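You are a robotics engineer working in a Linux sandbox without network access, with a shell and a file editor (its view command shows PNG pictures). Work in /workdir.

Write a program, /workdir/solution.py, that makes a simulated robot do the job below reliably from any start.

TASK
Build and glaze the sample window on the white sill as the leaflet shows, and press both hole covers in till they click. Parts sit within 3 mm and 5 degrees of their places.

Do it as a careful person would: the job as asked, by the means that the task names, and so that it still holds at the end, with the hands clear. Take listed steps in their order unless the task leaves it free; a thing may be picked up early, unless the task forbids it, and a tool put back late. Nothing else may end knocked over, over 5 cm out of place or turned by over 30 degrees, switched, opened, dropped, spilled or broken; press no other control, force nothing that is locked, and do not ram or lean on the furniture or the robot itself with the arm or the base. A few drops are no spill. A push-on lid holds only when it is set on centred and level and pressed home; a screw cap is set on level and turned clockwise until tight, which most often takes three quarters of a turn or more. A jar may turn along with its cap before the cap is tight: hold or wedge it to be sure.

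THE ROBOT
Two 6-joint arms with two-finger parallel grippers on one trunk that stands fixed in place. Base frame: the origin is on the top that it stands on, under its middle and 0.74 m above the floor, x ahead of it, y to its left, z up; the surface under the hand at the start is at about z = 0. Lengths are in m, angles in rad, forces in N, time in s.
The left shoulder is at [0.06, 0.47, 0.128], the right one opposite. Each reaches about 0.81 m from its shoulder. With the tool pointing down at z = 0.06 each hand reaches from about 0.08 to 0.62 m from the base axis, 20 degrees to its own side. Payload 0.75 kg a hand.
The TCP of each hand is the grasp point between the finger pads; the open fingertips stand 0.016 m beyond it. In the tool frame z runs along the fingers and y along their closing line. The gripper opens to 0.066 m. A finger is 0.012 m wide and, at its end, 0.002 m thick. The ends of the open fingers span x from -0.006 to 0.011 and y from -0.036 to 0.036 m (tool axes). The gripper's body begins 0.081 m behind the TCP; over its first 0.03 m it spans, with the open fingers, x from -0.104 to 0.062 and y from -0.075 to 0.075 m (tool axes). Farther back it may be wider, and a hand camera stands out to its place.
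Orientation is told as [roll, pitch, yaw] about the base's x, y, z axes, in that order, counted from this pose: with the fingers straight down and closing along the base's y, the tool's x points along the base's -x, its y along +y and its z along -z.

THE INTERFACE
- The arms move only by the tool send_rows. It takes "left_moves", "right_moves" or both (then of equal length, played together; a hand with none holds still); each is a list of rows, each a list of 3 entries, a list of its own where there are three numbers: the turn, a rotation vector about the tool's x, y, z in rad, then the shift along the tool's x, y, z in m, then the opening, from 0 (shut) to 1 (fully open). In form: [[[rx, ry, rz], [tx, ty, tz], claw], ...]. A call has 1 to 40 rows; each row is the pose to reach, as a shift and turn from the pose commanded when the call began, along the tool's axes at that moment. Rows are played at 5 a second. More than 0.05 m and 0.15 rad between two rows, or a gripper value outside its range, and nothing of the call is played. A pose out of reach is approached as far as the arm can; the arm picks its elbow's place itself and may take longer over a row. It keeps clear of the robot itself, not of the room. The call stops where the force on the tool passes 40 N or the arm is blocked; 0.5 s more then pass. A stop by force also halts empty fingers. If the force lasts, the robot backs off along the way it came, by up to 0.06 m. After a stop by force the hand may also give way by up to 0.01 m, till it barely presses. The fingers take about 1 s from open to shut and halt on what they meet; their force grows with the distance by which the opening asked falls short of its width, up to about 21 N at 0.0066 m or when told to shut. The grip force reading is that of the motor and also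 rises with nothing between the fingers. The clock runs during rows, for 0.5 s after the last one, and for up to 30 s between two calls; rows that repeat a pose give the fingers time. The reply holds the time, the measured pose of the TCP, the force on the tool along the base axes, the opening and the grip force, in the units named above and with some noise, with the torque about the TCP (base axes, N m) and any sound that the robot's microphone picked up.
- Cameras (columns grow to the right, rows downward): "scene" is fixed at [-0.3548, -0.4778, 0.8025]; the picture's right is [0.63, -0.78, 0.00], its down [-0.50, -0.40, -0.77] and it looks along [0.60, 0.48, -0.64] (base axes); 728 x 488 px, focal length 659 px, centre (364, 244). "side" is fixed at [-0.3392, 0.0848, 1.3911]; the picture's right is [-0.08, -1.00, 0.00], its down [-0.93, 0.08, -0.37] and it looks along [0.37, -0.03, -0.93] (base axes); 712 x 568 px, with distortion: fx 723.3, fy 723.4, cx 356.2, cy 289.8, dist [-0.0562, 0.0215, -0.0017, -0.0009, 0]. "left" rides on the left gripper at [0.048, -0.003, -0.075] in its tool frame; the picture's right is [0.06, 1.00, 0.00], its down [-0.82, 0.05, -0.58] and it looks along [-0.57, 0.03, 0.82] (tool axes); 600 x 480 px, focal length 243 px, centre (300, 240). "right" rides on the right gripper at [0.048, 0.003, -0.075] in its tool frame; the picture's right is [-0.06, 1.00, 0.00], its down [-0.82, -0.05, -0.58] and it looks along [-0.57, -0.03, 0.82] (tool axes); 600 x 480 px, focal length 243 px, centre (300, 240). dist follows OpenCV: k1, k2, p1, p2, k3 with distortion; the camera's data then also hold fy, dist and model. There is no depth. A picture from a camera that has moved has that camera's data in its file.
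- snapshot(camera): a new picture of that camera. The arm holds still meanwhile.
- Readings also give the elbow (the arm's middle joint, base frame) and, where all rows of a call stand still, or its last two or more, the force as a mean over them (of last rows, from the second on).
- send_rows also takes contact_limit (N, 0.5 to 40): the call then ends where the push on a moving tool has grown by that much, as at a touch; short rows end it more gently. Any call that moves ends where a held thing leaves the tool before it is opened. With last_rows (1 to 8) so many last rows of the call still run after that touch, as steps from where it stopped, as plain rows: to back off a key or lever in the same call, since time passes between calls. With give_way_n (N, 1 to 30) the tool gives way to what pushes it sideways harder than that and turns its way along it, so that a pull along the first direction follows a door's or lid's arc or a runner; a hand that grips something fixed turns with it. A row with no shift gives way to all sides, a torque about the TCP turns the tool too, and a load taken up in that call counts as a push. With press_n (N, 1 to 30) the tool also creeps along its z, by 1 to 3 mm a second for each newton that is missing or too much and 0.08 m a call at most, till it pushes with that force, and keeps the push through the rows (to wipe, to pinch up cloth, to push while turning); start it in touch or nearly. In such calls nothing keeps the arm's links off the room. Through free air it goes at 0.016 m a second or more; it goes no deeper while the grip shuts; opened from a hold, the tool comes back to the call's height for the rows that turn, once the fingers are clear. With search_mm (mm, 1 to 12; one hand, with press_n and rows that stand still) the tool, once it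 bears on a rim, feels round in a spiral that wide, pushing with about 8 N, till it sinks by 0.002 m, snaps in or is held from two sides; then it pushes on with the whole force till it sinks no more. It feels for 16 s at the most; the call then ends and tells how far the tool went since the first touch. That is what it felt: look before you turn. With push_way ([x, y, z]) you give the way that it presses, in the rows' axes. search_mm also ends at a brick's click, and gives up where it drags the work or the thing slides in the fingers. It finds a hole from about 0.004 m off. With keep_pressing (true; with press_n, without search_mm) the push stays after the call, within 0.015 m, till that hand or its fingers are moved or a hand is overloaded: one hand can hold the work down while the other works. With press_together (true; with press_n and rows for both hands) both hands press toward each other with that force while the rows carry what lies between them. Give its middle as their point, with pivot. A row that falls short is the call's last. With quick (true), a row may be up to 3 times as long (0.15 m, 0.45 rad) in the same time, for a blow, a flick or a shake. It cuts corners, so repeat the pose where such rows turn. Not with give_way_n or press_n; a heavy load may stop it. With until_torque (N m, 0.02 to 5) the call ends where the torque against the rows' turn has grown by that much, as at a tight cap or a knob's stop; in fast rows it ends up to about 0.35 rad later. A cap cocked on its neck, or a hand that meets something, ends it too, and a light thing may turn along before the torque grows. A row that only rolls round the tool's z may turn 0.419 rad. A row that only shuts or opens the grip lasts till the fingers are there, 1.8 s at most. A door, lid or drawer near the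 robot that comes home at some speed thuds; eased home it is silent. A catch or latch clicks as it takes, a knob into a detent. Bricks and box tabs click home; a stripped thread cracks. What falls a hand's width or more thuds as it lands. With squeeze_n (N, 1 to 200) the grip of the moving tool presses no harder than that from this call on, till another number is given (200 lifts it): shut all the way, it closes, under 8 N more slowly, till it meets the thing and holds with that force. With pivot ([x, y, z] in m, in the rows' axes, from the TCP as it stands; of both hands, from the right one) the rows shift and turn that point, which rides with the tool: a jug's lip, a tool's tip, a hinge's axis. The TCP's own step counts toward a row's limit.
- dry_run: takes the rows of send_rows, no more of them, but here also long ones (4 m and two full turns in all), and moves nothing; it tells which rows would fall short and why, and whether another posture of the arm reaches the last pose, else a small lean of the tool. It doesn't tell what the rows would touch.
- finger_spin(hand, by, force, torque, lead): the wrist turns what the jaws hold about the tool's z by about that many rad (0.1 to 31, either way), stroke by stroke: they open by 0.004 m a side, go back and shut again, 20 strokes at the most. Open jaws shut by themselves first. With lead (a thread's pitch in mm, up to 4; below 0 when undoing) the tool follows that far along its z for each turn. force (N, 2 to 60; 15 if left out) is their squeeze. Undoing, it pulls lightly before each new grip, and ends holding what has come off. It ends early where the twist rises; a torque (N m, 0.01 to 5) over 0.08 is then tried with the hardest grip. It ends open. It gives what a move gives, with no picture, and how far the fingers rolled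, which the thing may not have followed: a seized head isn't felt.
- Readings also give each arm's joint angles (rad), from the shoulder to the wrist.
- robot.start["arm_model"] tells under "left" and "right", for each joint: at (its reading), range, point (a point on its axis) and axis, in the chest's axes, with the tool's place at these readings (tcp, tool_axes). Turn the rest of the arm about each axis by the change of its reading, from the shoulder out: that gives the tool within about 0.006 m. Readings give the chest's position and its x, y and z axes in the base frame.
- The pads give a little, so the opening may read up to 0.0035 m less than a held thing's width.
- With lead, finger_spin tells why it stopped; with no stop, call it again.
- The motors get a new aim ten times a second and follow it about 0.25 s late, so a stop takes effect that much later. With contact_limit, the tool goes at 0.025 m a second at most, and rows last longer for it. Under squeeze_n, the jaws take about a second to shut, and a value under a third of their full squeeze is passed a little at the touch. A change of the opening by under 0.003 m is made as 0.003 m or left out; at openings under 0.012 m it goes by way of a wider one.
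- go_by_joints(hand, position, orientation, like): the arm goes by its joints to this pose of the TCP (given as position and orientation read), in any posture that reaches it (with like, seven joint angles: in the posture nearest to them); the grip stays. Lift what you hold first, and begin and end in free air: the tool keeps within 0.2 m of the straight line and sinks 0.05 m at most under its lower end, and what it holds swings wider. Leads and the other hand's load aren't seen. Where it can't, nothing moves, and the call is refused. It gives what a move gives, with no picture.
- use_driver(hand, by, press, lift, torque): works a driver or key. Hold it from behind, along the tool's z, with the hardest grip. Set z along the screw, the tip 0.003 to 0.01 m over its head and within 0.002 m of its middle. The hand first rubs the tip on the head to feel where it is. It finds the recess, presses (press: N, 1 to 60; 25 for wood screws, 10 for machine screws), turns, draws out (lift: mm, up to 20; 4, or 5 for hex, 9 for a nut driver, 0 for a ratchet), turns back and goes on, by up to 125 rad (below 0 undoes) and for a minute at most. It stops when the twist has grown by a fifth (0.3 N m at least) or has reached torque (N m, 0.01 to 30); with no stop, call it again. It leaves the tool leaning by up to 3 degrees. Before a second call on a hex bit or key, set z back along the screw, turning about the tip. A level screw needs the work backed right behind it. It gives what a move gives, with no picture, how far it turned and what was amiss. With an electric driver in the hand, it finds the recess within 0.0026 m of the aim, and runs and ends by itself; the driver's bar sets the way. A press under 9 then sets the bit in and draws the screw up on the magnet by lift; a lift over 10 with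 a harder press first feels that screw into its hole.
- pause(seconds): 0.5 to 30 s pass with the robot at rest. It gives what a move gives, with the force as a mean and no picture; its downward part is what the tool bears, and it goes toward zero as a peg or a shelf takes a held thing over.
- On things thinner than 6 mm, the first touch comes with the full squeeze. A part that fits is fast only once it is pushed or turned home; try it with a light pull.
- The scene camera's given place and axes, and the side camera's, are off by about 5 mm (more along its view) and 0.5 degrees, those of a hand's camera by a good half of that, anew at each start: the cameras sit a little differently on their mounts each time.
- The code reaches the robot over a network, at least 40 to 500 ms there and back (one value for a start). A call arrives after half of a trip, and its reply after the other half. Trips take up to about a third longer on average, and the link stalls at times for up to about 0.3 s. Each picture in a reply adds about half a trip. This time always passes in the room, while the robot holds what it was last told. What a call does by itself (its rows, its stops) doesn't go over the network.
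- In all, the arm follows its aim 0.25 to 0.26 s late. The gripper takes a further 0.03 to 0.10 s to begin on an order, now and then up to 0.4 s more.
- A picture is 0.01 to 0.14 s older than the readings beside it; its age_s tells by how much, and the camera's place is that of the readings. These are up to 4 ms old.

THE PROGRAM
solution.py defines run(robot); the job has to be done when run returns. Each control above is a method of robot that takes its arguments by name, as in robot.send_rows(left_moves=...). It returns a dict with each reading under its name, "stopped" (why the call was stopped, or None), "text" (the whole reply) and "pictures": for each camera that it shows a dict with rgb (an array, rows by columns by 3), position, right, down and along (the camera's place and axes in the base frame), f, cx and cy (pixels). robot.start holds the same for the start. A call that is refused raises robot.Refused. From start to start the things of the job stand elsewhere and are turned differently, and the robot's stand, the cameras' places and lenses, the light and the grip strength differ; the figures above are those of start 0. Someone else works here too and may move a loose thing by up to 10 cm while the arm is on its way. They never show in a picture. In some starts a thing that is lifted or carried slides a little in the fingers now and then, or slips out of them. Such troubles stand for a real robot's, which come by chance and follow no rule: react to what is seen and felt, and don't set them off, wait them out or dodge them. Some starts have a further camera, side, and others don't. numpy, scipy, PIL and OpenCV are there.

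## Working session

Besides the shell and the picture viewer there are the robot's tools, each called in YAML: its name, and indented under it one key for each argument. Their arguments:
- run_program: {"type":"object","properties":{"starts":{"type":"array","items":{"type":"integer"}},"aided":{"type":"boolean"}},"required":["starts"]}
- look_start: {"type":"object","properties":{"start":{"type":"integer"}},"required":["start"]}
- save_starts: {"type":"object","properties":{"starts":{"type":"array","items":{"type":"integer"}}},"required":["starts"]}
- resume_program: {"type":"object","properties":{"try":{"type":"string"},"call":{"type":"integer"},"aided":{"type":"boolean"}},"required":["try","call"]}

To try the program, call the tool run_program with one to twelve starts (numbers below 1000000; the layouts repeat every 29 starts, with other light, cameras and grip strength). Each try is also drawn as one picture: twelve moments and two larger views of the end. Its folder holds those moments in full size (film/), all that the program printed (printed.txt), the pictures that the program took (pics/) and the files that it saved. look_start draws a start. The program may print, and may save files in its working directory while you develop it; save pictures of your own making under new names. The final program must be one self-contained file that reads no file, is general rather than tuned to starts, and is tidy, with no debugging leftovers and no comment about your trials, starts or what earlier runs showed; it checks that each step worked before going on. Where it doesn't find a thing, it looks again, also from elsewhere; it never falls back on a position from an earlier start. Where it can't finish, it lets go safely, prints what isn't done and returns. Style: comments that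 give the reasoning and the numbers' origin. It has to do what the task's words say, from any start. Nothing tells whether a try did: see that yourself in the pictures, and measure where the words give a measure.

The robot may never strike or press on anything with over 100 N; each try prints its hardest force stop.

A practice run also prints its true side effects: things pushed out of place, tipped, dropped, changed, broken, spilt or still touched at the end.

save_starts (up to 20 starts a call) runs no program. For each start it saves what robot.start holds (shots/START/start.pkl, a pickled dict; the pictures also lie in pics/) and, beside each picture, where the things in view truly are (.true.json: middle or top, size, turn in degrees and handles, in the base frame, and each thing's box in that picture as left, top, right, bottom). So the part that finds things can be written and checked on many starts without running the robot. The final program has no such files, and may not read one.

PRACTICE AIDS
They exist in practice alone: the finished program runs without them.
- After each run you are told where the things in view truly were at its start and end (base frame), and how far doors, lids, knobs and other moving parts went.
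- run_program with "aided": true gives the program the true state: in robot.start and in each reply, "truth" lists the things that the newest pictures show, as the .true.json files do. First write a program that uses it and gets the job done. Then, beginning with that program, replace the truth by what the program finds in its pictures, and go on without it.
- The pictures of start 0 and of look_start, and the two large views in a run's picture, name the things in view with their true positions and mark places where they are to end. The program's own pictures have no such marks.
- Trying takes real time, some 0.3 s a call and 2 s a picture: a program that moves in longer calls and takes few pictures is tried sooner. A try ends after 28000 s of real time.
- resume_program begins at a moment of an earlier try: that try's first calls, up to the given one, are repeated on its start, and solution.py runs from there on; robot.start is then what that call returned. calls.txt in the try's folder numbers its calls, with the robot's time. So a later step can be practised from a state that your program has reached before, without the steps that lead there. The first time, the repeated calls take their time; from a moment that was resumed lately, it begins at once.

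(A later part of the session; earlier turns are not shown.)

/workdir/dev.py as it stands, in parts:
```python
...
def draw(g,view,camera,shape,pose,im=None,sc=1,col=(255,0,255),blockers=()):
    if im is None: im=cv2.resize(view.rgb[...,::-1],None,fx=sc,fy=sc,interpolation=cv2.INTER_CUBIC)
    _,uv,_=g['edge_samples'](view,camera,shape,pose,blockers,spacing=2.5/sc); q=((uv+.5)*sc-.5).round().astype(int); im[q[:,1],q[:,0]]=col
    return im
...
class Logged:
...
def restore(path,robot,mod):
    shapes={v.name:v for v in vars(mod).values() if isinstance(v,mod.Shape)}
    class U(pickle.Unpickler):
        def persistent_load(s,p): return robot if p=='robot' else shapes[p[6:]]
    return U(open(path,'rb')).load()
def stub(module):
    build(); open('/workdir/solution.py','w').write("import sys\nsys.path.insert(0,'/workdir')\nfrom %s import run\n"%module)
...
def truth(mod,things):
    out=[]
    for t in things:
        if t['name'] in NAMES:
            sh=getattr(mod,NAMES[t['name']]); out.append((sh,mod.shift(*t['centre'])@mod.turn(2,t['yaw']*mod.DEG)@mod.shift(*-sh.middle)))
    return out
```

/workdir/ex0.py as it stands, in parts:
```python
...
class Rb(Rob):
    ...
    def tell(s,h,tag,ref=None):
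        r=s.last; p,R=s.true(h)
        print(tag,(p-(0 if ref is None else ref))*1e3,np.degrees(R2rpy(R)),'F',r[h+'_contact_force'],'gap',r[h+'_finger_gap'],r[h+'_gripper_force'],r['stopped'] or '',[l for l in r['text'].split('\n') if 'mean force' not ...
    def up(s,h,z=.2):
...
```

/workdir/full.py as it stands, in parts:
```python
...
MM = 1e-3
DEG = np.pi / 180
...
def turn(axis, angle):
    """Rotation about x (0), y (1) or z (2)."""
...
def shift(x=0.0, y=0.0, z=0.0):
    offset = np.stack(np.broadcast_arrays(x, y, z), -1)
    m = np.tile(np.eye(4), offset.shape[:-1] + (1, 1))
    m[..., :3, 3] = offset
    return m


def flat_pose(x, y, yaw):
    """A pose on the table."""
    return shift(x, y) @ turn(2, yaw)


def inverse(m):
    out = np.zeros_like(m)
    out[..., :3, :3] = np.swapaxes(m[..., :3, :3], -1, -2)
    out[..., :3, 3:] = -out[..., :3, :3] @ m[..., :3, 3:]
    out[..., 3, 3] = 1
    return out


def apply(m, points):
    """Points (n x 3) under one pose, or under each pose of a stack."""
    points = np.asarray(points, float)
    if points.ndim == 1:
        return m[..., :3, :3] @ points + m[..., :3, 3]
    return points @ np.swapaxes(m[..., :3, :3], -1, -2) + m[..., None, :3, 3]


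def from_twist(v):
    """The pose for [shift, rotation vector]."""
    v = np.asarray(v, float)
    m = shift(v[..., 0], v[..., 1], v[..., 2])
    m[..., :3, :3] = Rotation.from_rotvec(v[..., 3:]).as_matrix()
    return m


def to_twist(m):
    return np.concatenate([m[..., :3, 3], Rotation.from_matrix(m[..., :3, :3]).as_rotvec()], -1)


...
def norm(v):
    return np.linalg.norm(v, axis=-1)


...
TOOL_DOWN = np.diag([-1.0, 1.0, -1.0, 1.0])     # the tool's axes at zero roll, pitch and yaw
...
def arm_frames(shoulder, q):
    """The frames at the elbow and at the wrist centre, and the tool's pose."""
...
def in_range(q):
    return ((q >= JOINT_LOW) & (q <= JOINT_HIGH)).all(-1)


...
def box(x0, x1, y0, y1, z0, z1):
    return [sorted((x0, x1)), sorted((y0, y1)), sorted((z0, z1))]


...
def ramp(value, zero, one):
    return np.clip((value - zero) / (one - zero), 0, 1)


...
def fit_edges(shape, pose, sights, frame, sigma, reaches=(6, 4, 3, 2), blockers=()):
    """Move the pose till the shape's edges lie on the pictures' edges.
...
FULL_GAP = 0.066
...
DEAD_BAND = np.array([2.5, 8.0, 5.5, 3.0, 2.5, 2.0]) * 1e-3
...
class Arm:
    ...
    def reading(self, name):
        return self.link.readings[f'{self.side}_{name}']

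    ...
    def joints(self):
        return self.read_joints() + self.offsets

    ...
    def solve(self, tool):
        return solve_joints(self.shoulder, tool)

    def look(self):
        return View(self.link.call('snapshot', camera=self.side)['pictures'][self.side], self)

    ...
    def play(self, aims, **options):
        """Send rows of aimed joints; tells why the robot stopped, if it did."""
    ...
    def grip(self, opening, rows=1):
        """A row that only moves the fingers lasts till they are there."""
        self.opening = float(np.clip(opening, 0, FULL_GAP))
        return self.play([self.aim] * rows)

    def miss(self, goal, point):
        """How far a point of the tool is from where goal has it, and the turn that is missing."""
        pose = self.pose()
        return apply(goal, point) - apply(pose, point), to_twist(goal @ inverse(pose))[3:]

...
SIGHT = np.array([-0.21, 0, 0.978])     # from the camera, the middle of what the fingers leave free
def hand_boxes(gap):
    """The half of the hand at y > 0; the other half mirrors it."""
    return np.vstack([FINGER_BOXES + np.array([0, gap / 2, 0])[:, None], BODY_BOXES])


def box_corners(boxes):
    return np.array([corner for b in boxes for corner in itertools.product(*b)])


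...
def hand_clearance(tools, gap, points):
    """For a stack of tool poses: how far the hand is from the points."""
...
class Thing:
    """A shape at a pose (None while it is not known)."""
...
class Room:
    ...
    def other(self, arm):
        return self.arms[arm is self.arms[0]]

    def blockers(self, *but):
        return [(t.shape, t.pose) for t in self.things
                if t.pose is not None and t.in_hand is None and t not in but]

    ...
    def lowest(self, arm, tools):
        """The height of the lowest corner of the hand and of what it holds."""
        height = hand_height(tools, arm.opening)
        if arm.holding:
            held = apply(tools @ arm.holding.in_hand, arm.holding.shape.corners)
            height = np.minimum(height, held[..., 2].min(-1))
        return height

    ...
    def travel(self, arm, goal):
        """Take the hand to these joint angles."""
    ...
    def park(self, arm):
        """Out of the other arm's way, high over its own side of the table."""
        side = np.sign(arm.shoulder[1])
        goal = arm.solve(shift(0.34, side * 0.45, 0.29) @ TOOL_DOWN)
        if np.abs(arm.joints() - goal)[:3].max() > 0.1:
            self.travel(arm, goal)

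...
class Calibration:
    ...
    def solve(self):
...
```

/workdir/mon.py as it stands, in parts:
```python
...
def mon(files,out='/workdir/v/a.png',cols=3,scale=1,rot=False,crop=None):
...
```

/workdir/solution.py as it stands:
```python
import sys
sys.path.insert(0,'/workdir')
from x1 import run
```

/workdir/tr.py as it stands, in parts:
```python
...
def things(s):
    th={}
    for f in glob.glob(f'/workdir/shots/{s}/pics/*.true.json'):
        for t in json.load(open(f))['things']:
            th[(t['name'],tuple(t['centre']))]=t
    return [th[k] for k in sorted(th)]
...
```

```bash
cd /workdir && cat src/50_room.py src/60_calib.py
```

```text
# ---------------------------------------------------------------------------
# What stands where, and how the hands get past it
# ---------------------------------------------------------------------------

# Boxes round a finger in the tool frame, y counted outward from its pad.
FINGER_BOXES = np.array([box(-6, 11, 0, 3, 10, 17), box(-9, 13, 0, 8, 0, 10), box(-13, 15, 0, 14, -12, 0),
                         box(-17, 17, 1, 20, -25, -12), box(-28, 27, 3, 36, -55, -25),
                         box(-38, 38, 5, 45, -81, -55)]) * MM
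# The gripper's body as the robot's description gives it, the camera, and the wrist behind them.
BODY_BOXES = np.array([box(-104, 62, 0, 75, -111, -81), box(25, 72, 0, 25, -115, -66),
                       box(-70, 60, 0, 60, -235, -111)]) * MM
TRAVEL_FLOOR = 0.125        # over the tallest loose part, which someone may have moved unseen
SIGHT = np.array([-0.21, 0, 0.978])     # from the camera, the middle of what the fingers leave free


def hand_boxes(gap):
    """The half of the hand at y > 0; the other half mirrors it."""
    return np.vstack([FINGER_BOXES + np.array([0, gap / 2, 0])[:, None], BODY_BOXES])


def box_corners(boxes):
    return np.array([corner for b in boxes for corner in itertools.product(*b)])


def box_distance(points, boxes):
    """For stacks of points (.. x n x 3): the least distance to the boxes, below 0 inside."""
    least = np.full(points.shape[:-2], np.inf)
    if points.shape[-2]:
        for bounds in boxes:
            out = np.abs(points - bounds.mean(1)) - (bounds[:, 1] - bounds[:, 0]) / 2
            least = np.minimum(least, (norm(np.maximum(out, 0)) + np.minimum(out.max(-1), 0)).min(-1))
    return least


def near_points(points, centres, radius):
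    """Those points that lie within the box round the centres, widened by radius."""
    centres = centres.reshape(-1, 3)
    return points[((points > centres.min(0) - radius) & (points < centres.max(0) + radius)).all(1)]


def hand_clearance(tools, gap, points):
    """For a stack of tool poses: how far the hand is from the points."""
    out = np.empty(len(tools))
    for first in range(0, len(tools), 8):
        some = tools[first:first + 8]
        local = apply(inverse(some), near_points(points, apply(some, [-0.015, 0, -0.11]), 0.17))
        local[..., 1] = np.abs(local[..., 1])
        out[first:first + 8] = box_distance(local, hand_boxes(gap))
    return out


def hand_height(tools, gap):
    """The height of the hand's lowest corner."""
    corners = box_corners(hand_boxes(gap))
    return apply(tools, np.vstack([corners, corners * [1, -1, 1]]))[..., 2].min(-1)


def part_clearance(shape, poses, points):
    """For a stack of a part's poses: how far it is from the points."""
    points = near_points(points, apply(poses, shape.corners), 0.04)
    return box_distance(apply(inverse(poses), points), shape.bulk)


class Thing:
    """A shape at a pose (None while it is not known)."""

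    def __init__(self, shape, pose=None, fixed=False):
        self.shape, self.pose, self.fixed = shape, pose, fixed
        self.in_hand = None     # its pose in the tool's frame, while it is held


class Room:
    def __init__(self, robot):
        self.link = Link(robot)
        self.arms = [Arm(self.link, 'left'), Arm(self.link, 'right')]
        self.things = [Thing(STAND, np.eye(4), fixed=True)]

    def other(self, arm):
        return self.arms[arm is self.arms[0]]

    def blockers(self, *but):
        return [(t.shape, t.pose) for t in self.things
                if t.pose is not None and t.in_hand is None and t not in but]

    def obstacles(self, *but):
        return np.vstack([apply(pose, shape.skin) for shape, pose in self.blockers(*but)])

    def arm_points(self, arm):
        """Points on an arm's hand, on what it holds and on its forearm."""
        elbow, _, tool = arm_frames(arm.shoulder, arm.joints())
        half = np.vstack([box_skin(b, 0.025) for b in hand_boxes(arm.gap)])
        forearm = box_skin(np.array(box(-40, 40, -40, 40, -40, 300)) * MM, 0.03)
        points = [apply(tool, half), apply(tool, half * [1, -1, 1]),
                  apply(elbow @ turn(1, arm.joints()[2]), forearm)]
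        if arm.holding:
            points.append(apply(tool @ arm.holding.in_hand, arm.holding.shape.skin))
        return np.vstack(points)

    def lowest(self, arm, tools):
        """The height of the lowest corner of the hand and of what it holds."""
        height = hand_height(tools, arm.opening)
        if arm.holding:
            held = apply(tools @ arm.holding.in_hand, arm.holding.shape.corners)
            height = np.minimum(height, held[..., 2].min(-1))
        return height

    def clearance(self, arm, joints, points):
        """For a stack of joint angles: the least room round the hand, its load and the forearm."""
        elbows, wrists, tools = arm_frames(arm.shoulder, joints)
        room = np.minimum(hand_clearance(tools, max(arm.gap, arm.opening), points), self.lowest(arm, tools))
        tall = points[points[:, 2] > min(wrists[:, 2, 3].min(), elbows[:, 2, 3].min()) - 0.07][::3]
        tall = tall[norm(tall[:, :2] - arm.shoulder[:2]) > 0.21]     # not the arm's own foot
        forearm = np.array([box(-35, 35, -35, 35, -300, 0)]) * MM
        room = np.minimum(room, box_distance(apply(inverse(wrists), tall), forearm))
        if arm.holding:
            room = np.minimum(room, part_clearance(arm.holding.shape, tools @ arm.holding.in_hand, points))
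        return room

    def rise(self, arm, q, floor):
        """Joints that take the hand straight up till nothing of it is under floor; where the
        arm is too short for that, it draws in toward its shoulder."""
        tool, path = forward(arm.shoulder, q), [q]
        climb_by = floor - self.lowest(arm, tool)
        for up in np.linspace(0, climb_by, int(max(climb_by, 0) / 0.025 + 1.9))[1:]:
            wrist = apply(shift(z=up) @ tool, [0, 0, -HAND_LENGTH]) - arm.shoulder
            spare = np.sqrt(max(0.588 ** 2 - wrist[2] ** 2, 0.01)) / norm(wrist[:2])
            q = arm.solve(shift(*(wrist[:2] * min(spare - 1, 0)), up) @ tool)
            if not np.isnan(q).any():
                path.append(np.clip(q, JOINT_LOW, JOINT_HIGH))
        return path

    def routes(self, arm, start, goal):
        """Ways from start to goal, the shorter ones first."""
        ends = forward(arm.shoulder, np.array([start, goal]))
        if norm(ends[0, :2, 3] - ends[1, :2, 3]) < 0.09 or self.lowest(arm, ends).min() > TRAVEL_FLOOR:
            yield [start, goal]
        for drawn_in in (False, True):
            for floor in TRAVEL_FLOOR + np.array([0.005, 0.04, 0.075, 0.11, 0.16]):
                up, down = self.rise(arm, start, floor), self.rise(arm, goal, floor)[::-1]
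                if not drawn_in:
                    yield up + down
                    continue
                # Shoulder and elbow of a posture 0.35 m out and high over everything.
                for share in (0.5, 0.0, 1.0):
                    a, b = up[-1].copy(), down[0].copy()
                    a[1:5] = b[1:5] = [-0.15, 1.35, 0, 1.94]
                    if share != 0.5:
                        a[5] = b[5] = a[5] * share + b[5] * (1 - share)
                    yield up + [a, b] + down

    def route(self, arm, goal, margin=0.018):
        """The first route that keeps its margin, which shrinks toward ends that are tight."""
        points = np.vstack([self.obstacles(), self.arm_points(self.other(arm))])
        start = arm.joints()
        tight = self.clearance(arm, np.array([start, goal]), points)
        for vias in self.routes(arm, start, goal):
            path = np.vstack([np.linspace(a, b, int(np.abs(b - a).max() / 0.04) + 2)
                              for a, b in zip(vias, vias[1:])])
            gone = np.r_[0, np.cumsum(np.abs(np.diff(path, axis=0)).max(1))] * 0.4
            needed = np.minimum(np.minimum(tight[0] + 0.15 * gone, tight[1] + 0.15 * (gone[-1] - gone)) - 0.003,
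                                margin)
            if (self.clearance(arm, path, points) >= needed).all():
                return vias[1:]
        return None

    def travel(self, arm, goal):
        """Take the hand to these joint angles."""
        route = self.route(arm, goal)
        if route is None:
            raise Trouble(f'no free way for the {arm.side} hand')
        stopped = arm.follow(route)
        if stopped:
            raise Trouble(stopped)

    def park(self, arm):
        """Out of the other arm's way, high over its own side of the table."""
        side = np.sign(arm.shoulder[1])
        goal = arm.solve(shift(0.34, side * 0.45, 0.29) @ TOOL_DOWN)
        if np.abs(arm.joints() - goal)[:3].max() > 0.1:
            self.travel(arm, goal)

    def viewpoints(self, arm, target, distance, yaw=None, pitch=0.0, but=()):
        """Joint angles from which the camera sees target, the best first. The hand leans
        away from its shoulder as far as it must to reach."""
        out = np.append(target[:2] - arm.shoulder[:2], 0)
        out /= norm(out)
        yaws, leans = grid(np.arange(-180, 180, 15) * DEG, np.arange(0, 61, 10) * DEG)
        tools = (from_twist(np.outer(leans, [0, 0, 0, out[1], -out[0], 0]))
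                 @ turn(2, yaws) @ turn(1, pitch) @ TOOL_DOWN)
        tools[:, :3, 3] = target - tools[:, :3, :3] @ (arm.mount[:3, 3] + distance * SIGHT)
        joints = arm.solve(tools)
        if yaw is None:
            cost = 0.15 * np.abs(joints - arm.joints()).sum(1)
        else:
            cost = np.abs((yaws - yaw + np.pi) % (2 * np.pi) - np.pi)
        cost = cost + 1.5 * leans + 2 * np.maximum(0.7 - joints[:, 2], 0)
        points = np.vstack([self.obstacles(), self.arm_points(self.other(arm))])
        blockers = self.blockers(*but)
        for i in sorted(np.flatnonzero(in_range(joints)), key=lambda k: cost[k]):
            eye = apply(tools[i], arm.mount[:3, 3])
            if (not blocked(target[None], eye, blockers)[0]
                    and self.clearance(arm, joints[i:i + 1], points)[0] > 0.022):
                yield joints[i]

    def look_at(self, arm, target, distance, floor=0.0, **wishes):
        """A picture of target from that distance, or None if the hand can't get there."""
        views = (q for q in self.viewpoints(arm, np.asarray(target, float), distance, **wishes)
                 if self.lowest(arm, forward(arm.shoulder, q)) > floor)
        for q in itertools.islice(views, 4):
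            if self.route(arm, q) is not None:
                self.travel(arm, q)
                return arm.look()
        return None


# ---------------------------------------------------------------------------
# Calibration: the clamped sill is the gauge for both arms
# ---------------------------------------------------------------------------

# How far the true joints may be off the read ones (rad): 2 to 6 degrees at the tool in all.
OFFSET_SIGMA = np.array([0.015, 0.012, 0.015, 0.035, 0.035, 0.05])
# What no calibration explains: the play of the joints, seen 0.12 m before the camera.
PLAY_SIGMA = np.array([0.3 * MM] * 3 + [0.002] * 3)


def flat_search(views, shape, xs, ys, yaws, spread):
    """The pose on the table that fits the colours best, and its mean score."""
    backs = [inverse(view.pose) for view in views]

    def score(tries):
        poses = flat_pose(*tries.T)
        return sum(colour_score(view, shape, back @ poses) for view, back in zip(views, backs)) / len(views)

    tries = np.stack(grid(xs, ys, yaws), 1)
    scores = np.concatenate([score(part) for part in np.array_split(tries, len(tries) // 2000 + 1)])
    best, merit = climb(score, tries[scores.argmax()], spread, rounds=5, count=150)
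    return flat_pose(*best), merit


def twist_carrier(pose):
    """Takes a twist about pose into the frame in which pose is given."""
    out = np.zeros((6, 6))
    out[:3, :3] = out[3:, 3:] = pose[:3, :3]
    out[:3, 3:] = np.cross(pose[:3, 3], pose[:3, :3].T).T
    return out


class Calibration:
    """Finds the sill's pose, each arm's joint offsets and each camera's mount together."""

    def __init__(self, arms, jig):
        self.arms, self.jig = arms, jig
        self.first_guess = jig.pose
        self.fingers = {}           # side: the mount as the fingers show it
        self.sightings = []         # arm, read joints, the sill's pose in the camera, weights

    def see_fingers(self, view):
        fit, side = fit_mount(view, MOUNTS[view.arm.side]), view.arm.side
        if side not in self.fingers or fit.support > self.fingers[side].support + 0.02:
            self.fingers[side] = fit
            view.arm.mount = fit.pose
            view.mask_fingers()

    def see_sill(self, view, blockers=()):
        """Add a picture of the sill; tells whether it could be used."""
        arm, jig = view.arm, self.jig.pose
        known = sum(sighting[0] is arm for sighting in self.sightings)
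        camera = view.pose
        if known < 3:
            # The arm may still be degrees off: bring the colours to fit first.
            keep = ~hidden(JIG.marks, apply(inverse(jig), camera[:3, 3]), JIG.solids)

            def cameras(tries):
                return (shift(*tries[:, 6:].T) @ forward(arm.shoulder, view.joints + arm.offsets + tries[:, :6])
                        @ arm.mount)

            best, _ = climb(lambda tries: colour_score(view, JIG, inverse(cameras(tries)) @ jig, keep),
                            np.zeros(9), np.r_[OFFSET_SIGMA, 0.01, 0.01, 0.002], rounds=12, count=400)
            camera = cameras(best[None])[0]
        fits = [fit_edges(JIG, jig, [(view, camera)], jig, [0.01] * 3 + [0.05] * 3, reaches, blockers)
                for reaches in ((12, 9, 7, 5, 3, 2, 2), (6, 5, 4, 3, 2, 2))]
        fit = max(fits, key=lambda f: f.found)
        if fit.support < 0.45 or fit.found < 100:
            return False
        carrier = twist_carrier(inverse(jig) @ camera @ shift(z=0.12))
        spread = 4 * np.linalg.inv(fit.information + np.eye(6)) + carrier @ np.diag(PLAY_SIGMA ** 2) @ carrier.T
        self.sightings.append((arm, view.joints, inverse(camera) @ fit.pose,
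                               np.linalg.inv(np.linalg.cholesky(spread))))
        self.solve()
        return True

    def misses(self, x):
        """The weighted misses of all sightings (a row each) and of what was known before."""
        jig = self.first_guess @ shift(*x[:3]) @ turn(2, x[3])
        before = [x[:4] / [0.02, 0.02, 0.0005, 0.05]]
        rows = []
        for arm, (offsets, twist) in zip(self.arms, x[4:].reshape(2, 2, 6)):
            fingers = self.fingers[arm.side]
            before += [offsets / OFFSET_SIGMA, twist @ np.linalg.cholesky(fingers.information)]
            own = [sighting[1:] for sighting in self.sightings if sighting[0] is arm]
            if own:
                joints, seen, weights = map(np.array, zip(*own))
                cameras = forward(arm.shoulder, joints + offsets) @ fingers.pose @ from_twist(twist)
                rows.append(np.einsum('nij,nj->ni', weights, to_twist(inverse(jig) @ cameras @ seen)))
        return np.vstack(rows), np.concatenate(before)

    def solve(self):
        x, trust = np.zeros(28), 1.0
        for step in range(6):
            def flat(at):
                rows, before = self.misses(at)
                return np.r_[(rows * trust).ravel(), before]

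            here = flat(x)
            jacobian = np.array([(flat(x + 1e-6 * e) - here) / 1e-6 for e in np.eye(len(x))]).T
            x = x - np.linalg.lstsq(jacobian, here, rcond=None)[0]
            if step:    # a sighting that is far off the rest was a false fit
                trust = 1 / np.sqrt(1 + (norm(self.misses(x)[0])[:, None] / 5) ** 4)
        self.jig.pose = self.first_guess @ shift(*x[:3]) @ turn(2, x[3])
        for arm, (offsets, twist) in zip(self.arms, x[4:].reshape(2, 2, 6)):
            arm.offsets, arm.mount = offsets, self.fingers[arm.side].pose @ from_twist(twist)
        self.worst = norm(self.misses(x)[0])
```

```bash
cd /workdir && cat src/70_survey.py dev.py x1.py sim.py tr.py mon.py
```

```text
# ---------------------------------------------------------------------------
# Finding the things
# ---------------------------------------------------------------------------

class Survey:
    """Calibrates the arms and finds everything on the table."""

    def __init__(self, room):
        self.room = room
        self.views = []
        self.jig, self.leaflet = Thing(JIG, fixed=True), Thing(LEAFLET, fixed=True)
        room.things += [self.jig, self.leaflet]
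        self.calibration = None

    def first_look(self):
        """The sill and the leaflet, roughly, from where the cameras are at the start."""
        room = self.room
        pictures = room.link.readings['pictures']
        hands = [View(pictures[arm.side], arm) for arm in room.arms]
        views = hands + [View(pictures[name]) for name in ('scene', 'side') if name in pictures]
        self.jig.pose, _ = flat_search(views, JIG, np.arange(0.16, 0.46, 0.008), np.arange(-0.25, 0.25, 0.012),
                                       np.arange(-3, 4) * 0.1, [0.005, 0.008, 0.05])
        self.calibration = Calibration(room.arms, self.jig)
        for view in hands:
            self.calibration.see_fingers(view)
        self.find_leaflet(views)

    def find_leaflet(self, views):
        self.leaflet.pose, _ = flat_search(views, LEAFLET, np.arange(0.33, 0.65, 0.01), np.arange(-0.3, 0.3, 0.02),
                                           np.arange(-4, 5) * 0.08, [0.008, 0.015, 0.05])

    def calibrate(self, arm):
        side = np.sign(arm.shoulder[1])
        # Along the sill toward the arm, distance, yaw and pitch: the joints' offsets can only
        # be told apart from postures that differ in all of them.
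        for along, distance, yaw, pitch in ((0.10, 0.25, 0, 0), (0.14, 0.22, -90, 20), (0.02, 0.2, -75, -20),
                                            (0.12, 0.2, 20, -25), (0.17, 0.19, 90, 0), (0.08, 0.21, 150, 15)):
            target = apply(self.jig.pose, [0, side * along, SILL_TOP * MM])
            for further in (0, 0.03, 0.06):
                view = self.room.look_at(arm, target, distance + further, TRAVEL_FLOOR, yaw=side * yaw * DEG,
                                         pitch=pitch * DEG, but=[self.jig])
                if view:
                    self.views.append(view)
                    self.calibration.see_fingers(view)
                    self.calibration.see_sill(view)
                    break

    def sweep(self, arm):
        """Pictures from high up that cover the arm's half of the table from two directions."""
        side = np.sign(arm.shoulder[1])
        for x, y, yaw in ((0.1, 0.1, 120), (0.06, 0.27, 0), (0.25, 0.25, 0), (0.42, 0.15, -20), (0.52, 0.38, 0),
                          (0.36, 0.55, 60), (0.38, 0.36, -90)):
            view = self.room.look_at(arm, [x, side * y, 0], 0.34, TRAVEL_FLOOR, yaw=side * yaw * DEG)
            if view:
                self.views.append(view)

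    def run(self):
        self.first_look()
        for arm in self.room.arms:
            self.room.park(self.room.other(arm))
            self.calibrate(arm)
            self.sweep(arm)
import glob, os, pickle, sys, numpy as np, cv2
np.set_printoptions(precision=2,suppress=True,linewidth=200)
def source(upto='99'):
    return ''.join(open(f).read() for f in sorted(glob.glob('/workdir/src/*.py')) if os.path.basename(f)[:2]<=upto)
def load(g,upto='99'):
    for f in sorted(glob.glob('/workdir/src/*.py')):
        if os.path.basename(f)[:2]<=upto: exec(compile(open(f).read(),f,'exec'),g)
class Refused(Exception): pass
class Still:
    Refused=Refused
    def __init__(s,start): s.start=start
def draw(g,view,camera,shape,pose,im=None,sc=1,col=(255,0,255),blockers=()):
    if im is None: im=cv2.resize(view.rgb[...,::-1],None,fx=sc,fy=sc,interpolation=cv2.INTER_CUBIC)
    _,uv,_=g['edge_samples'](view,camera,shape,pose,blockers,spacing=2.5/sc); q=((uv+.5)*sc-.5).round().astype(int); im[q[:,1],q[:,0]]=col
    return im
def build(upto='99'):
    open('/workdir/full.py','w').write(source(upto))
def pack(r):
    r=dict(r)
    if r.get('pictures'): r['pictures']={k:{**c,'rgb':cv2.imencode('.png',np.asarray(c['rgb']),[cv2.IMWRITE_PNG_COMPRESSION,1])[1]} for k,c in r['pictures'].items()}
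    return r
def unpack(r):
    r=dict(r)
    if r.get('pictures'): r['pictures']={k:{**c,'rgb':cv2.imdecode(c['rgb'],1)} for k,c in r['pictures'].items()}
    return r
class Logged:
    def __init__(s,robot,n=0):
        s.r=robot; s.start=robot.start; s.Refused=robot.Refused; s.f=open('log.pkl','wb'); s.n=n; s.put('start',{},robot.start); s.truth=robot.start.get('truth')
    def put(s,name,k,r): pickle.dump((name,k,pack(r)),s.f); s.f.flush()
    def __getattr__(s,name):
        if name.startswith('_'): raise AttributeError(name)
        def f(**k):
            s.n+=1
            try: r=getattr(s.r,name)(**k)
            except s.Refused as e: s.put(name,k,{'refused':str(e)}); raise
            s.put(name,k,r)
            if name=='snapshot': s.truth=r.get('truth')
            return r
        return f
def rundir(run): return glob.glob('/workdir/runs/%03d_*'%run)[0] if isinstance(run,int) else run
def readlog(run):
    out=[]; f=open(rundir(run)+'/log.pkl','rb')
    while True:
        try: out.append(pickle.load(f))
        except EOFError: return out
class End(BaseException): pass
class Replay:
    Refused=Refused
    def __init__(s,run,n=0,stop=None):
        s.L=readlog(run); s.start=unpack(s.L[0][2]); s.n=n; s.stop=stop; s.truth=s.start.get('truth')
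    def __getattr__(s,name):
        if name.startswith('_'): raise AttributeError(name)
        def f(**k):
            s.n+=1
            if s.n>=len(s.L) or s.n==s.stop: raise End('end of log at %d'%s.n)
            nm,kk,r=s.L[s.n]
            if nm!=name or set(k)!=set(kk): raise End('diverged at %d: %s %s for %s %s'%(s.n,name,list(k),nm,list(kk)))
            if 'refused' in r: raise Refused(r['refused'])
            if name=='snapshot': s.truth=r.get('truth')
            return unpack(r)
        return f
def save(obj,path,mod):
    class P(pickle.Pickler):
        def persistent_id(s,o):
            if isinstance(o,(Logged,Replay,Still)): return 'robot'
            if isinstance(o,mod.Shape): return 'shape:'+o.name
        def reducer_override(s,o):
            if isinstance(o,mod.View): o._classes=None
            return NotImplemented
    with open(path,'wb') as f: P(f).dump(obj)
def restore(path,robot,mod):
    shapes={v.name:v for v in vars(mod).values() if isinstance(v,mod.Shape)}
    class U(pickle.Unpickler):
        def persistent_load(s,p): return robot if p=='robot' else shapes[p[6:]]
    return U(open(path,'rb')).load()
def stub(module):
    build(); open('/workdir/solution.py','w').write("import sys\nsys.path.insert(0,'/workdir')\nfrom %s import run\n"%module)
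NAMES={'frame spigot':'SPIGOT','white window stile':'STILE','white window mullion':'MULLION','blue setting block':'BLOCK','green tinted pane':'GREEN_PANE','blue tinted pane':'BLUE_PANE','white head rail':'RAIL','black hole cover':'COVER'}
def truth(mod,things):
    out=[]
    for t in things:
        if t['name'] in NAMES:
            sh=getattr(mod,NAMES[t['name']]); out.append((sh,mod.shift(*t['centre'])@mod.turn(2,t['yaw']*mod.DEG)@mod.shift(*-sh.middle)))
    return out
import dev, full, time
from full import *
def run(robot):
    robot=dev.Logged(robot); room=Room(robot); s=Survey(room); t=time.process_time()
    s.run()
    print('calls',robot.n,'cpu',time.process_time()-t,'time',room.link.readings['time'],'views',len(s.views),'misses',s.calibration.worst,to_twist(s.jig.pose)*1e3)
    for a in room.arms: print(a.offsets*1e3)
    dev.save(s,'survey.pkl',full)
# kinematic stand-in: checks planning and row limits without the robot
import dev, full, tr, numpy as np
from full import *
class Fake:
    Refused=dev.Refused
    def __init__(s,k): s.start=tr.start(k); s.r=dict(s.start); s.n=0; s.rows=0; s.T={}
    def send_rows(s,**k):
        s.n+=1
        for h in('left','right'):
            if h+'_moves' not in k: continue
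            if h not in s.T:
                T=shift(*s.r[h+'_position']); T[:3,:3]=Rotation.from_euler('xyz',s.r[h+'_orientation']).as_matrix(); s.T[h]=T@TOOL_DOWN
            M=from_twist([[0]*6]+[r[1]+r[0] for r in k[h+'_moves']]); d=to_twist(inverse(M[:-1])@M[1:]); s.rows+=len(d)
            assert len(d)<=40 and norm(d[:,:3]).max()<.05 and norm(d[:,3:]).max()<.15,(norm(d[:,:3]).max(),norm(d[:,3:]).max())
            T=s.T[h]=s.T[h]@M[-1]; s.r={**s.r,h+'_position':T[:3,3],h+'_orientation':Rotation.from_matrix((T@TOOL_DOWN)[:3,:3]).as_euler('xyz'),h+'_finger_gap':k[h+'_moves'][-1][2]*.066,'stopped':None,'text':''}
        return s.r
    def snapshot(s,camera): s.n+=1; return {'pictures':{camera:s.start['pictures'][camera]}}
if __name__=='__main__':
  import time
  full.Calibration.see_sill=lambda s,v:True
  for k in range(29):
    f=Fake(k); s=Survey(Room(f)); t=time.time(); s.run(); print(k,len(s.views),f.n,f.rows,'%.1f'%(time.time()-t))
import pickle,json,glob,numpy as np
def things(s):
    th={}
    for f in glob.glob(f'/workdir/shots/{s}/pics/*.true.json'):
        for t in json.load(open(f))['things']:
            th[(t['name'],tuple(t['centre']))]=t
    return [th[k] for k in sorted(th)]
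def start(s): return pickle.load(open(f'/workdir/shots/{s}/start.pkl','rb'))
import sys,cv2,numpy as np
def mon(files,out='/workdir/v/a.png',cols=3,scale=1,rot=False,crop=None):
    ims=[]
    for f in files:
        i=cv2.imread(f) if isinstance(f,str) else f.copy()
        if crop: i=i[crop[1]:crop[3],crop[0]:crop[2]]
        if rot: i=cv2.rotate(i,cv2.ROTATE_180)
        if scale!=1: i=cv2.resize(i,None,fx=scale,fy=scale,interpolation=cv2.INTER_CUBIC if scale>1 else cv2.INTER_AREA)
        if isinstance(f,str): cv2.putText(i,f.split('/')[-1][:-4],(3,14),0,.5,(0,255,255),1)
        ims.append(i)
    H=max(i.shape[0] for i in ims);W=max(i.shape[1] for i in ims)
    ims=[cv2.copyMakeBorder(i,0,H-i.shape[0],0,W-i.shape[1],0) for i in ims]
    cols=min(cols,len(ims))
    while len(ims)%cols: ims.append(ims[0]*0)
    cv2.imwrite(out,np.vstack([np.hstack(ims[i:i+cols]) for i in range(0,len(ims),cols)]))
```

View /workdir/start0/pics/000_scene.png

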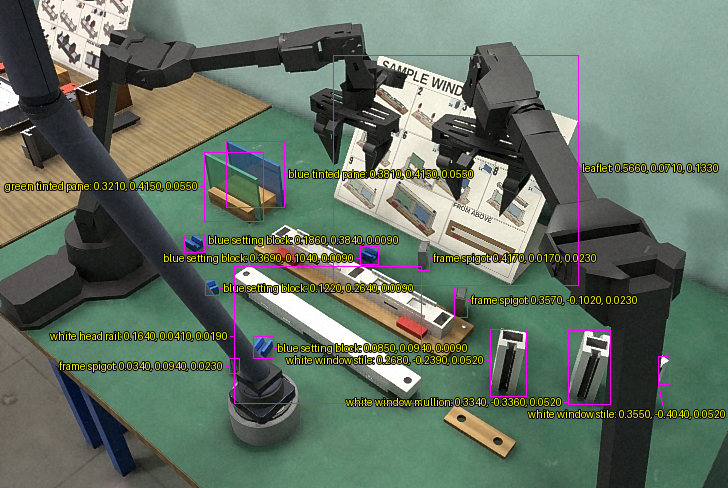

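```bash
cd /workdir && ls runs runs/008_start0 runs/008_start0/pics | head -80; python3 -c "
import tr
for t in tr.things(0): print({k:v for k,v in t.items() if k!='box'})
"; cat t4.py geo.py
```

```text
runs:
003_start11
004_start0
005_start0
006_start0
007_start0
008_start0
008_start1
008_start12
008_start20
008_start27
008_start9

runs/008_start0:
calls.txt
film
film.png
log.pkl
pics
printed.txt
solution.py
survey.pkl

runs/008_start0/pics:
000_left.json
000_left.png
000_right.json
000_right.png
000_scene.json
000_scene.png
000_side.json
000_side.png
004_left.json
004_left.png
006_left.json
006_left.png
009_left.json
009_left.png
012_left.json
012_left.png
014_left.json
014_left.png
018_left.json
018_left.png
021_left.json
021_left.png
024_left.json
024_left.png
026_left.json
026_left.png
029_left.json
029_left.png
031_left.json
031_left.png
034_left.json
034_left.png
038_right.json
038_right.png
040_right.json
040_right.png
043_right.json
043_right.png
046_right.json
046_right.png
048_right.json
048_right.png
052_right.json
052_right.png
054_right.json
054_right.png
058_right.json
058_right.png
060_right.json
060_right.png
063_right.json
063_right.png
065_right.json
065_right.png
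068_right.json
068_right.png
{'name': 'black hole cover', 'centre': [0.271, -0.403, 0.008], 'size': [0.021, 0.021, 0.016], 'yaw': 27.0, 'tilt': 0, 'foot_top_z': [0.0, 0.016]}
{'name': 'black hole cover', 'centre': [0.502, -0.301, 0.008], 'size': [0.021, 0.021, 0.016], 'yaw': 136.0, 'tilt': 0, 'foot_top_z': [0.0, 0.016]}
{'name': 'blue setting block', 'centre': [0.085, 0.094, 0.009], 'size': [0.026, 0.022, 0.018], 'yaw': 15.0, 'tilt': 0, 'foot_top_z': [0.0, 0.018]}
{'name': 'blue setting block', 'centre': [0.122, 0.264, 0.009], 'size': [0.026, 0.022, 0.018], 'yaw': -21.0, 'tilt': 0, 'foot_top_z': [0.0, 0.018]}
{'name': 'blue setting block', 'centre': [0.186, 0.384, 0.009], 'size': [0.026, 0.022, 0.018], 'yaw': 89.0, 'tilt': 0, 'foot_top_z': [0.0, 0.018]}
{'name': 'blue setting block', 'centre': [0.369, 0.104, 0.009], 'size': [0.026, 0.022, 0.018], 'yaw': -86.0, 'tilt': 0, 'foot_top_z': [0.0, 0.018]}
{'name': 'blue tinted pane', 'centre': [0.381, 0.415, 0.055], 'size': [0.151, 0.006, 0.098], 'yaw': -90.0, 'tilt': 0, 'foot_top_z': [0.006, 0.104]}
{'name': 'frame spigot', 'centre': [0.034, 0.094, 0.023], 'size': [0.016, 0.028, 0.046], 'yaw': 165.0, 'tilt': 0, 'foot_top_z': [0.0, 0.046]}
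{'name': 'frame spigot', 'centre': [0.357, -0.102, 0.023], 'size': [0.016, 0.028, 0.046], 'yaw': -64.0, 'tilt': 0, 'foot_top_z': [0.0, 0.046]}
{'name': 'frame spigot', 'centre': [0.417, 0.017, 0.023], 'size': [0.016, 0.028, 0.046], 'yaw': -64.0, 'tilt': 0, 'foot_top_z': [0.0, 0.046]}
{'name': 'green tinted pane', 'centre': [0.321, 0.415, 0.055], 'size': [0.151, 0.006, 0.098], 'yaw': -90.0, 'tilt': 0, 'foot_top_z': [0.006, 0.104]}
{'name': 'leaflet', 'centre': [0.566, 0.071, 0.133], 'size': [0.42, 0.193, 0.265], 'yaw': -90.0, 'tilt': 0, 'foot_top_z': [0.0, 0.265]}
{'name': 'white head rail', 'centre': [0.164, 0.041, 0.019], 'size': [0.38, 0.036, 0.037], 'yaw': -92.0, 'tilt': 0, 'foot_top_z': [0.0, 0.037]}
{'name': 'white window mullion', 'centre': [0.334, -0.336, 0.052], 'size': [0.041, 0.036, 0.104], 'yaw': 20.0, 'tilt': 0, 'foot_top_z': [0.0, 0.104]}
{'name': 'white window stile', 'centre': [0.268, -0.239, 0.052], 'size': [0.032, 0.036, 0.104], 'yaw': -155.0, 'tilt': 0, 'foot_top_z': [0.0, 0.104]}
{'name': 'white window stile', 'centre': [0.355, -0.404, 0.052], 'size': [0.032, 0.036, 0.104], 'yaw': -111.0, 'tilt': 0, 'foot_top_z': [0.0, 0.104]}
import dev,full,tr,sys
from full import *
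from mon import mon
k=int(sys.argv[1]); s=dev.restore(f'runs/008_start{k}/survey.pkl',None,full); ims=[]
for v in s.views:
    im=dev.draw(vars(full),v,v.pose,JIG,s.jig.pose); dev.draw(vars(full),v,v.pose,LEAFLET,s.leaflet.pose,im)
    for sh,p in dev.truth(full,tr.things(k)): dev.draw(vars(full),v,v.pose,sh,p,im,col=(0,255,255))
    ims.append(im)
mon(ims[int(sys.argv[2]):][:12],cols=4,rot=True,scale=.8)
import numpy as np, cv2
def proj(cam,P):
    P=np.asarray(P,float); d=P-np.array(cam['position'])
    x=d@np.array(cam['right']); y=d@np.array(cam['down']); z=d@np.array(cam['along'])
    x=x/z;y=y/z
    if 'dist' in cam:
        k1,k2,p1,p2,k3=cam['dist']; r=x*x+y*y; g=1+k1*r+k2*r*r+k3*r**3
        x,y=x*g+2*p1*x*y+p2*(r+2*x*x),y*g+p1*(r+2*y*y)+2*p2*x*y
    return np.stack([cam['cx']+cam['f']*x,cam['cy']+cam.get('fy',cam['f'])*y],-1)
def ortho(cam,z=0,x=(-.1,.7),y=(-.7,.7),res=.002):
    X,Y=np.meshgrid(np.arange(x[1],x[0],-res),np.arange(y[1],y[0],-res),indexing='ij')
    uv=proj(cam,np.stack([X,Y,X*0+z],-1)).astype(np.float32)-.5
    return cv2.remap(cam['rgb'],uv[...,0],uv[...,1],cv2.INTER_LINEAR)
```

```bash
cd /workdir && python3 - <<'E'
import re
p='src/40_arm.py'; s=open(p).read()
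i=s.index('    def miss(self, goal, point):')
s=s[:i]+'''    def glide(self, goal, point=(0, 0, 0), pace=0.008, **options):
        """Straight to goal from where the hand has got to, with each joint's dead band made up for.

        A small turn is left out, and only point (in the tool frame) is brought to its place: the
        wrist joints stick and jump by 0.005 rad and more, which upsets more than such a turn."""
        pose, q = self.pose(), self.joints()
        if norm(to_twist(goal @ inverse(pose))[3:]) < 0.012:
            goal = shift(*(apply(goal, point) - apply(pose, point))) @ pose
        way = to_twist(inverse(pose) @ goal)
        count = int(max(norm(way[:3]) / pace, norm(way[3:]) / 0.06)) + 1
        steps = self.solve(pose @ from_twist(np.linspace(0, way, count + 1)[1:])) - q
        if np.isnan(steps).any() or np.abs(np.diff(steps, axis=0, prepend=0)).max() > 0.4:
            return 'out of reach'
        steps += (np.sign(steps) * DEAD_BAND - self.lead) * ramp(np.abs(steps), 2e-4, 8e-4)
        return self.play(self.aim + steps, **options)
'''
open(p,'w').write(s)

p='src/50_room.py'; s=open(p).read()
s=s.replace('''FINGER_BOXES = np.array([box(-6, 11, 0, 3, 10, 17), box(-9, 13, 0, 8, 0, 10), box(-13, 15, 0, 14, -12, 0),
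''','''FINGER_BOXES = np.array([box(-3, 9.5, 0, 2.5, 12, 16.5), box(-6, 11, 0, 4.5, 6, 12),
                         box(-9, 13, 0, 8, 0, 6), box(-13, 15, 0, 14, -12, 0),
''')
s=s.replace('''def hand_height(tools, gap):
    """The height of the hand's lowest corner."""
    corners = box_corners(hand_boxes(gap))
    return apply(tools, np.vstack([corners, corners * [1, -1, 1]]))[..., 2].min(-1)
''','''def hand_corners(tools, gap):
    corners = box_corners(hand_boxes(gap))
    return apply(tools, np.vstack([corners, corners * [1, -1, 1]]))


def hand_height(tools, gap):
    return hand_corners(tools, gap)[..., 2].min(-1)
''')
s=s.replace('''    def clearance(self, arm, joints, points):
        """For a stack of joint angles: the least room round the hand, its load and the forearm."""
        elbows, wrists, tools = arm_frames(arm.shoulder, joints)
        room = np.minimum(hand_clearance(tools, max(arm.gap, arm.opening), points), self.lowest(arm, tools))
''','''    def from_walls(self, tools):
        """Walls stand behind the table and to its right, well beyond the outermost thing on it."""
        places = np.array([pose[:2, 3] for _, pose in self.blockers()])
        back, right = max(0.72, places[:, 0].max() + 0.13), min(-0.61, places[:, 1].min() - 0.13)
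        corners = hand_corners(tools, FULL_GAP)
        return np.minimum(back - corners[..., 0].max(-1), corners[..., 1].min(-1) - right)

    def clearance(self, arm, joints, points, gap=None):
        """For a stack of joint angles: the least room round the hand, its load and the forearm.
        With a gap, for the bare hand opened that far."""
        elbows, wrists, tools = arm_frames(arm.shoulder, joints)
        if gap is None:
            room = np.minimum(hand_clearance(tools, max(arm.gap, arm.opening), points), self.lowest(arm, tools))
        else:
            room = np.minimum(hand_clearance(tools, gap, points), hand_height(tools, gap))
        room = np.minimum(room, self.from_walls(tools))
''')
s=s.replace("        if arm.holding:\n            room = np.minimum(room, part_clearance","        if arm.holding and gap is None:\n            room = np.minimum(room, part_clearance")
open(p,'w').write(s)
E
cat > x2.py <<'E'
# physics experiment: pick things, show them to the other hand
import dev, full, time, tr
from full import *
PAD=np.array([3.5,0,10])*MM
def grasp(p,e,d):
    e=np.array(e,float); d=np.array(d,float); d/=norm(d); T=np.eye(4); T[:3,:3]=np.stack([np.cross(e,d),e,d],1); T[:3,3]=np.array(p)*MM-T[:3,:3]@PAD; return T
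def setup(robot,k=0):
    robot=dev.Logged(robot); s=dev.restore(f'/workdir/runs/008_start{k}/survey.pkl',robot,full); room=s.room
    for sh,p in dev.truth(full,tr.things(k)): room.things.append(Thing(sh,p))
    s.leaflet.pose=flat_pose(0.47,0.071,0); s.views=[]
    return robot,s,room
def near(room,x,y): return min(room.things,key=lambda t:norm(t.pose[:2,3]-[x,y]))
def rep(arm,tag,goal=None,pt=PAD):
    m='' if goal is None else 'miss %s rot %s'%((apply(arm.pose(),pt)-apply(goal,pt))*1e3,to_twist(arm.pose()@inverse(goal))[3:]/DEG)
    print(arm.link.robot.n,tag,m,'F',arm.reading('contact_force'),'gap',arm.gap,arm.link.readings['stopped'] or '')
def locate(room,t,v,slack=0.006):
    fr=shift(*apply(t.pose,t.shape.middle))
    f=fit_edges(t.shape,t.pose,[(v,v.pose)],fr,[slack,slack,1*MM,.005,.005,.1],(12,8,6,4,3,2),room.blockers(t))
    print('  locate',t.shape.name,'%.2f %.0f'%(f.support,f.found),to_twist(inverse(fr)@f.pose@inverse(t.pose)@fr)*[1e3,1e3,1e3,57,57,57]); t.pose=f.pose
    cv2.imwrite('o%03d.png'%room.link.robot.n,dev.draw(vars(full),v,v.pose,t.shape,t.pose,sc=2))
def inhand(room,arm,v):
    t=arm.holding; T=v.pose@inverse(arm.mount); fr=T@shift(*PAD)
    f=fit_edges(t.shape,T@t.in_hand,[(v,v.pose)],fr,[3*MM,.5*MM,3*MM,.02,.1,.02],(10,8,6,4,3,2))
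    print('  inhand','%.2f %.0f'%(f.support,f.found),to_twist(inverse(fr)@f.pose@inverse(T@t.in_hand)@fr)*[1e3,1e3,1e3,57,57,57]); t.in_hand=inverse(T)@f.pose
    cv2.imwrite('o%03d.png'%room.link.robot.n,dev.draw(vars(full),v,v.pose,t.shape,f.pose,sc=2))
def pick(room,arm,t,G,w,lift=0.04):
    arm.opening=min(w*MM+0.024,FULL_GAP)
    room.travel(arm,arm.solve(t.pose@G@shift(z=-0.05)))
    locate(room,t,arm.look())
    for b in (0.025,0.008,0):
        g=t.pose@G@shift(z=-b); arm.glide(g,PAD); rep(arm,'down',g)
    locate(room,t,arm.look())
    t.in_hand=inverse(arm.pose())@t.pose
    arm.grip(0); rep(arm,'shut',g); arm.holding=t
    g=shift(z=lift)@arm.pose(); r=arm.glide(g,PAD); rep(arm,'lift',g)
    if r: print(room.link.readings['text'])
    inhand(room,arm,arm.look())
def best(room,arm,t,Gs):
    Gs=[G for G in Gs if in_range(arm.solve(t.pose@G)) and in_range(arm.solve(t.pose@G@shift(z=-0.05)))]
    return min(Gs,key=lambda G:abs(arm.solve(t.pose@G)[5]))
def put_back(room,arm,t):
    G=inverse(t.in_hand); room.travel(arm,arm.solve(shift(z=.03)@t.pose@G))
    for b in (0.012,0.004,0):
        g=shift(z=b)@t.pose@G; arm.glide(g,PAD); rep(arm,'put',g)
    arm.grip(arm.gap+0.015); arm.holding=None; t.in_hand=None
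    arm.glide(arm.pose()@shift(z=-.05)); locate(room,t,arm.look())
def show(room,arm,t):
    # hold it level toward the other hand
    o=room.other(arm); sg=np.sign(arm.shoulder[1])
    T=shift(0.25,0,0.30)@turn(0,-sg*60*DEG)@turn(2,sg*90*DEG)@TOOL_DOWN
    room.travel(arm,arm.solve(T)); c=apply(arm.pose()@t.in_hand,t.shape.middle)
    for tilt,d in((75,.12),(55,.12),(90,.12)):
        U=turn(0,sg*tilt*DEG)@turn(2,sg*90*DEG)@TOOL_DOWN; U[:3,3]=c-U[:3,:3]@(o.mount[:3,3]+d*SIGHT)
        q=o.solve(U); print('show',q)
        if in_range(q):
            try: room.travel(o,q); o.look()
            except Trouble as e: print(e)
    room.park(o)
def run(robot):
    robot,s,room=setup(robot); L,R=room.arms
    t=near(room,.271,-.403)
    G=best(room,R,t,[grasp((0,0,15),(np.cos(a),np.sin(a),0),(0,0,-1)) for a in np.arange(12)*30*DEG])
    pick(room,R,t,G,21); show(room,R,t); put_back(room,R,t); room.park(R)
    t=near(room,.186,.384)
    G=best(room,L,t,[grasp((0,0,15),(0,e,0),(0,0,-1)) for e in(-1,1)])
    pick(room,L,t,G,22); show(room,L,t); put_back(room,L,t)
E
python3 -c "import dev; dev.stub('x2')"; tail -3 runs/008_start0/calls.txt
```

```text
52 127.9 s snapshot
53 133.7 s send_rows
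54 134.0 s snapshot
```

resume_program:
  try: "008_start0"
  call: 54
  aided: true

```text
start 0: the program crashed; ended at 192 s after 25 calls; force stops 0; side effects: none; picture: runs/009_start0/film.png
truly, at the start (base frame, m): frame spigot middle [0.417, 0.017, 0.023], turned -64.0 degrees; white window stile middle [0.268, -0.239, 0.052], turned -155.0 degrees; frame spigot middle [0.034, 0.094, 0.023], turned 165.0 degrees; white window mullion middle [0.334, -0.336, 0.052], turned 20.0 degrees; frame spigot middle [0.357, -0.102, 0.023], turned -64.0 degrees; white window stile middle [0.355, -0.404, 0.052], turned -111.0 degrees; blue setting block middle [0.085, 0.094, 0.009], turned 15.0 degrees; blue setting block middle [0.122, 0.264, 0.009], turned -21.0 degrees; blue setting block middle [0.186, 0.384, 0.009], turned 89.0 degrees; blue setting block middle [0.369, 0.104, 0.009], turned -86.0 degrees; green tinted pane middle [0.321, 0.415, 0.055], turned -90.0 degrees; blue tinted pane middle [0.381, 0.415, 0.055], turned -90.0 degrees; white head rail middle [0.164, 0.041, 0.019], turned -92.0 degrees; black hole cover middle [0.502, -0.301, 0.008], turned 136.0 degrees; black hole cover middle [0.271, -0.403, 0.008], turned 27.0 degrees; leaflet middle [0.566, 0.071, 0.133], turned -90.0 degrees
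truly, at the end (base frame, m): frame spigot middle [0.417, 0.017, 0.023], turned -64.0 degrees; white window stile middle [0.268, -0.239, 0.052], turned -155.0 degrees; frame spigot middle [0.034, 0.094, 0.023], turned 165.0 degrees; white window mullion middle [0.334, -0.336, 0.052], turned 20.0 degrees; frame spigot middle [0.357, -0.102, 0.023], turned -64.0 degrees; white window stile middle [0.355, -0.404, 0.052], turned -111.0 degrees; blue setting block middle [0.085, 0.094, 0.009], turned 15.0 degrees; blue setting block middle [0.122, 0.264, 0.009], turned -21.0 degrees; blue setting block middle [0.186, 0.384, 0.009], turned 89.0 degrees; blue setting block middle [0.369, 0.104, 0.009], turned -86.0 degrees; green tinted pane middle [0.321, 0.415, 0.055], turned -90.0 degrees; blue tinted pane middle [0.381, 0.415, 0.055], turned -90.0 degrees; white head rail middle [0.164, 0.041, 0.019], turned -92.0 degrees; black hole cover middle [0.502, -0.301, 0.008], turned 136.0 degrees; black hole cover middle [0.271, -0.403, 0.008], turned 27.0 degrees
  locate hole cover 0.81 21 [ 1.42 -0.32  0.34 -0.   -0.01 -0.02]
3 down miss [ 0.25  0.13 -0.49] rot [ 0.22 -0.3   0.4 ] F [0.7, 0.0, 5.4] gap 0.045 
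4 down miss [-0.55 -0.24 -1.36] rot [ 0.24 -0.18  0.37] F [1.7, 0.7, 5.1] gap 0.045 
5 down miss [-0.59  0.66 -0.83] rot [ 0.11 -0.06  0.4 ] F [1.5, 0.1, 4.7] gap 0.045 
  locate hole cover 0.65 27 [-0.44 -0.39  0.95  0.01 -0.03  0.32]
7 shut miss [-1.64  0.23 -2.23] rot [0.12 0.2  0.52] F [-1.6, -1.6, 4.5] gap 0.0197 
8 lift miss [-1.36 -1.06 -2.45] rot [-0.28  0.26 -0.31] F [0.4, -0.1, -7.4] gap 0.0197 
  inhand 0.93 24 [-0.54  0.9  -1.46 -0.14 -4.68  0.02]
show [-0.87 -0.17  1.93 -1.39  0.68  1.55]
show [-0.95 -0.08  1.59 -0.66  0.89  0.84]
show [-0.84 -0.14  2.12 -1.99  0.82  2.15]
19 put miss [ 0.69  1.02 -0.13] rot [-0.03 -0.2   0.1 ] F [1.4, -0.4, 4.9] gap 0.0197 
20 put miss [-0.04  0.51 -0.02] rot [-0.   -0.19  0.14] F [0.7, 2.3, 4.8] gap 0.0197 
21 put miss [0.16 0.77 0.39] rot [ 0.06 -0.29  0.15] F [0.9, 1.0, 9.6] gap 0.0197 
  locate hole cover 0.67 23 [ 0.73  1.05 -0.39 -0.   -0.    0.1 ]
Traceback (most recent call last):
  File "/workdir/x2.py", line 66, in run
    pick(room,L,t,G,22); show(room,L,t); put_back(room,L,t)
    ~~~~^^^^^^^^^^^^^^^
  File "/workdir/x2.py", line 28, in pick
    room.travel(arm,arm.solve(t.pose@G@shift(z=-0.05)))
    ~~~~~~~~~~~^^^^^^^^^^^^^^^^^^^^^^^^^^^^^^^^^^^^^^^^
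  File "/workdir/full.py", line 972, in travel
    raise Trouble(f'no free way for the {arm.side} hand')
full.Trouble: no free way for the left hand
```

```bash
cd /workdir && ls runs/009_start0 runs/009_start0/pics | tr '\n' ' '; python3 -c "
from mon import mon
import glob
f=sorted(glob.glob('runs/009_start0/o*.png'))[:3]
import cv2
ims=[cv2.imread(x)[280:680,400:800] for x in f]+[cv2.resize(cv2.imread(x)[60:260,200:400],None,fx=2,fy=2,interpolation=cv2.INTER_CUBIC) for x in sorted(glob.glob('runs/009_start0/pics/*left.png'))[-3:]]
mon(ims,cols=3)
"
```

```text
runs/009_start0: calls.txt film film.png log.pkl o002.png o006.png o009.png o024.png pics printed.txt solution.py  runs/009_start0/pics: 071_right.json 071_right.png 074_right.json 074_right.png 078_right.json 078_right.png 082_right.json 082_right.png 086_left.json 086_left.png 088_left.json 088_left.png 091_left.json 091_left.png 100_right.json 100_right.png 
```

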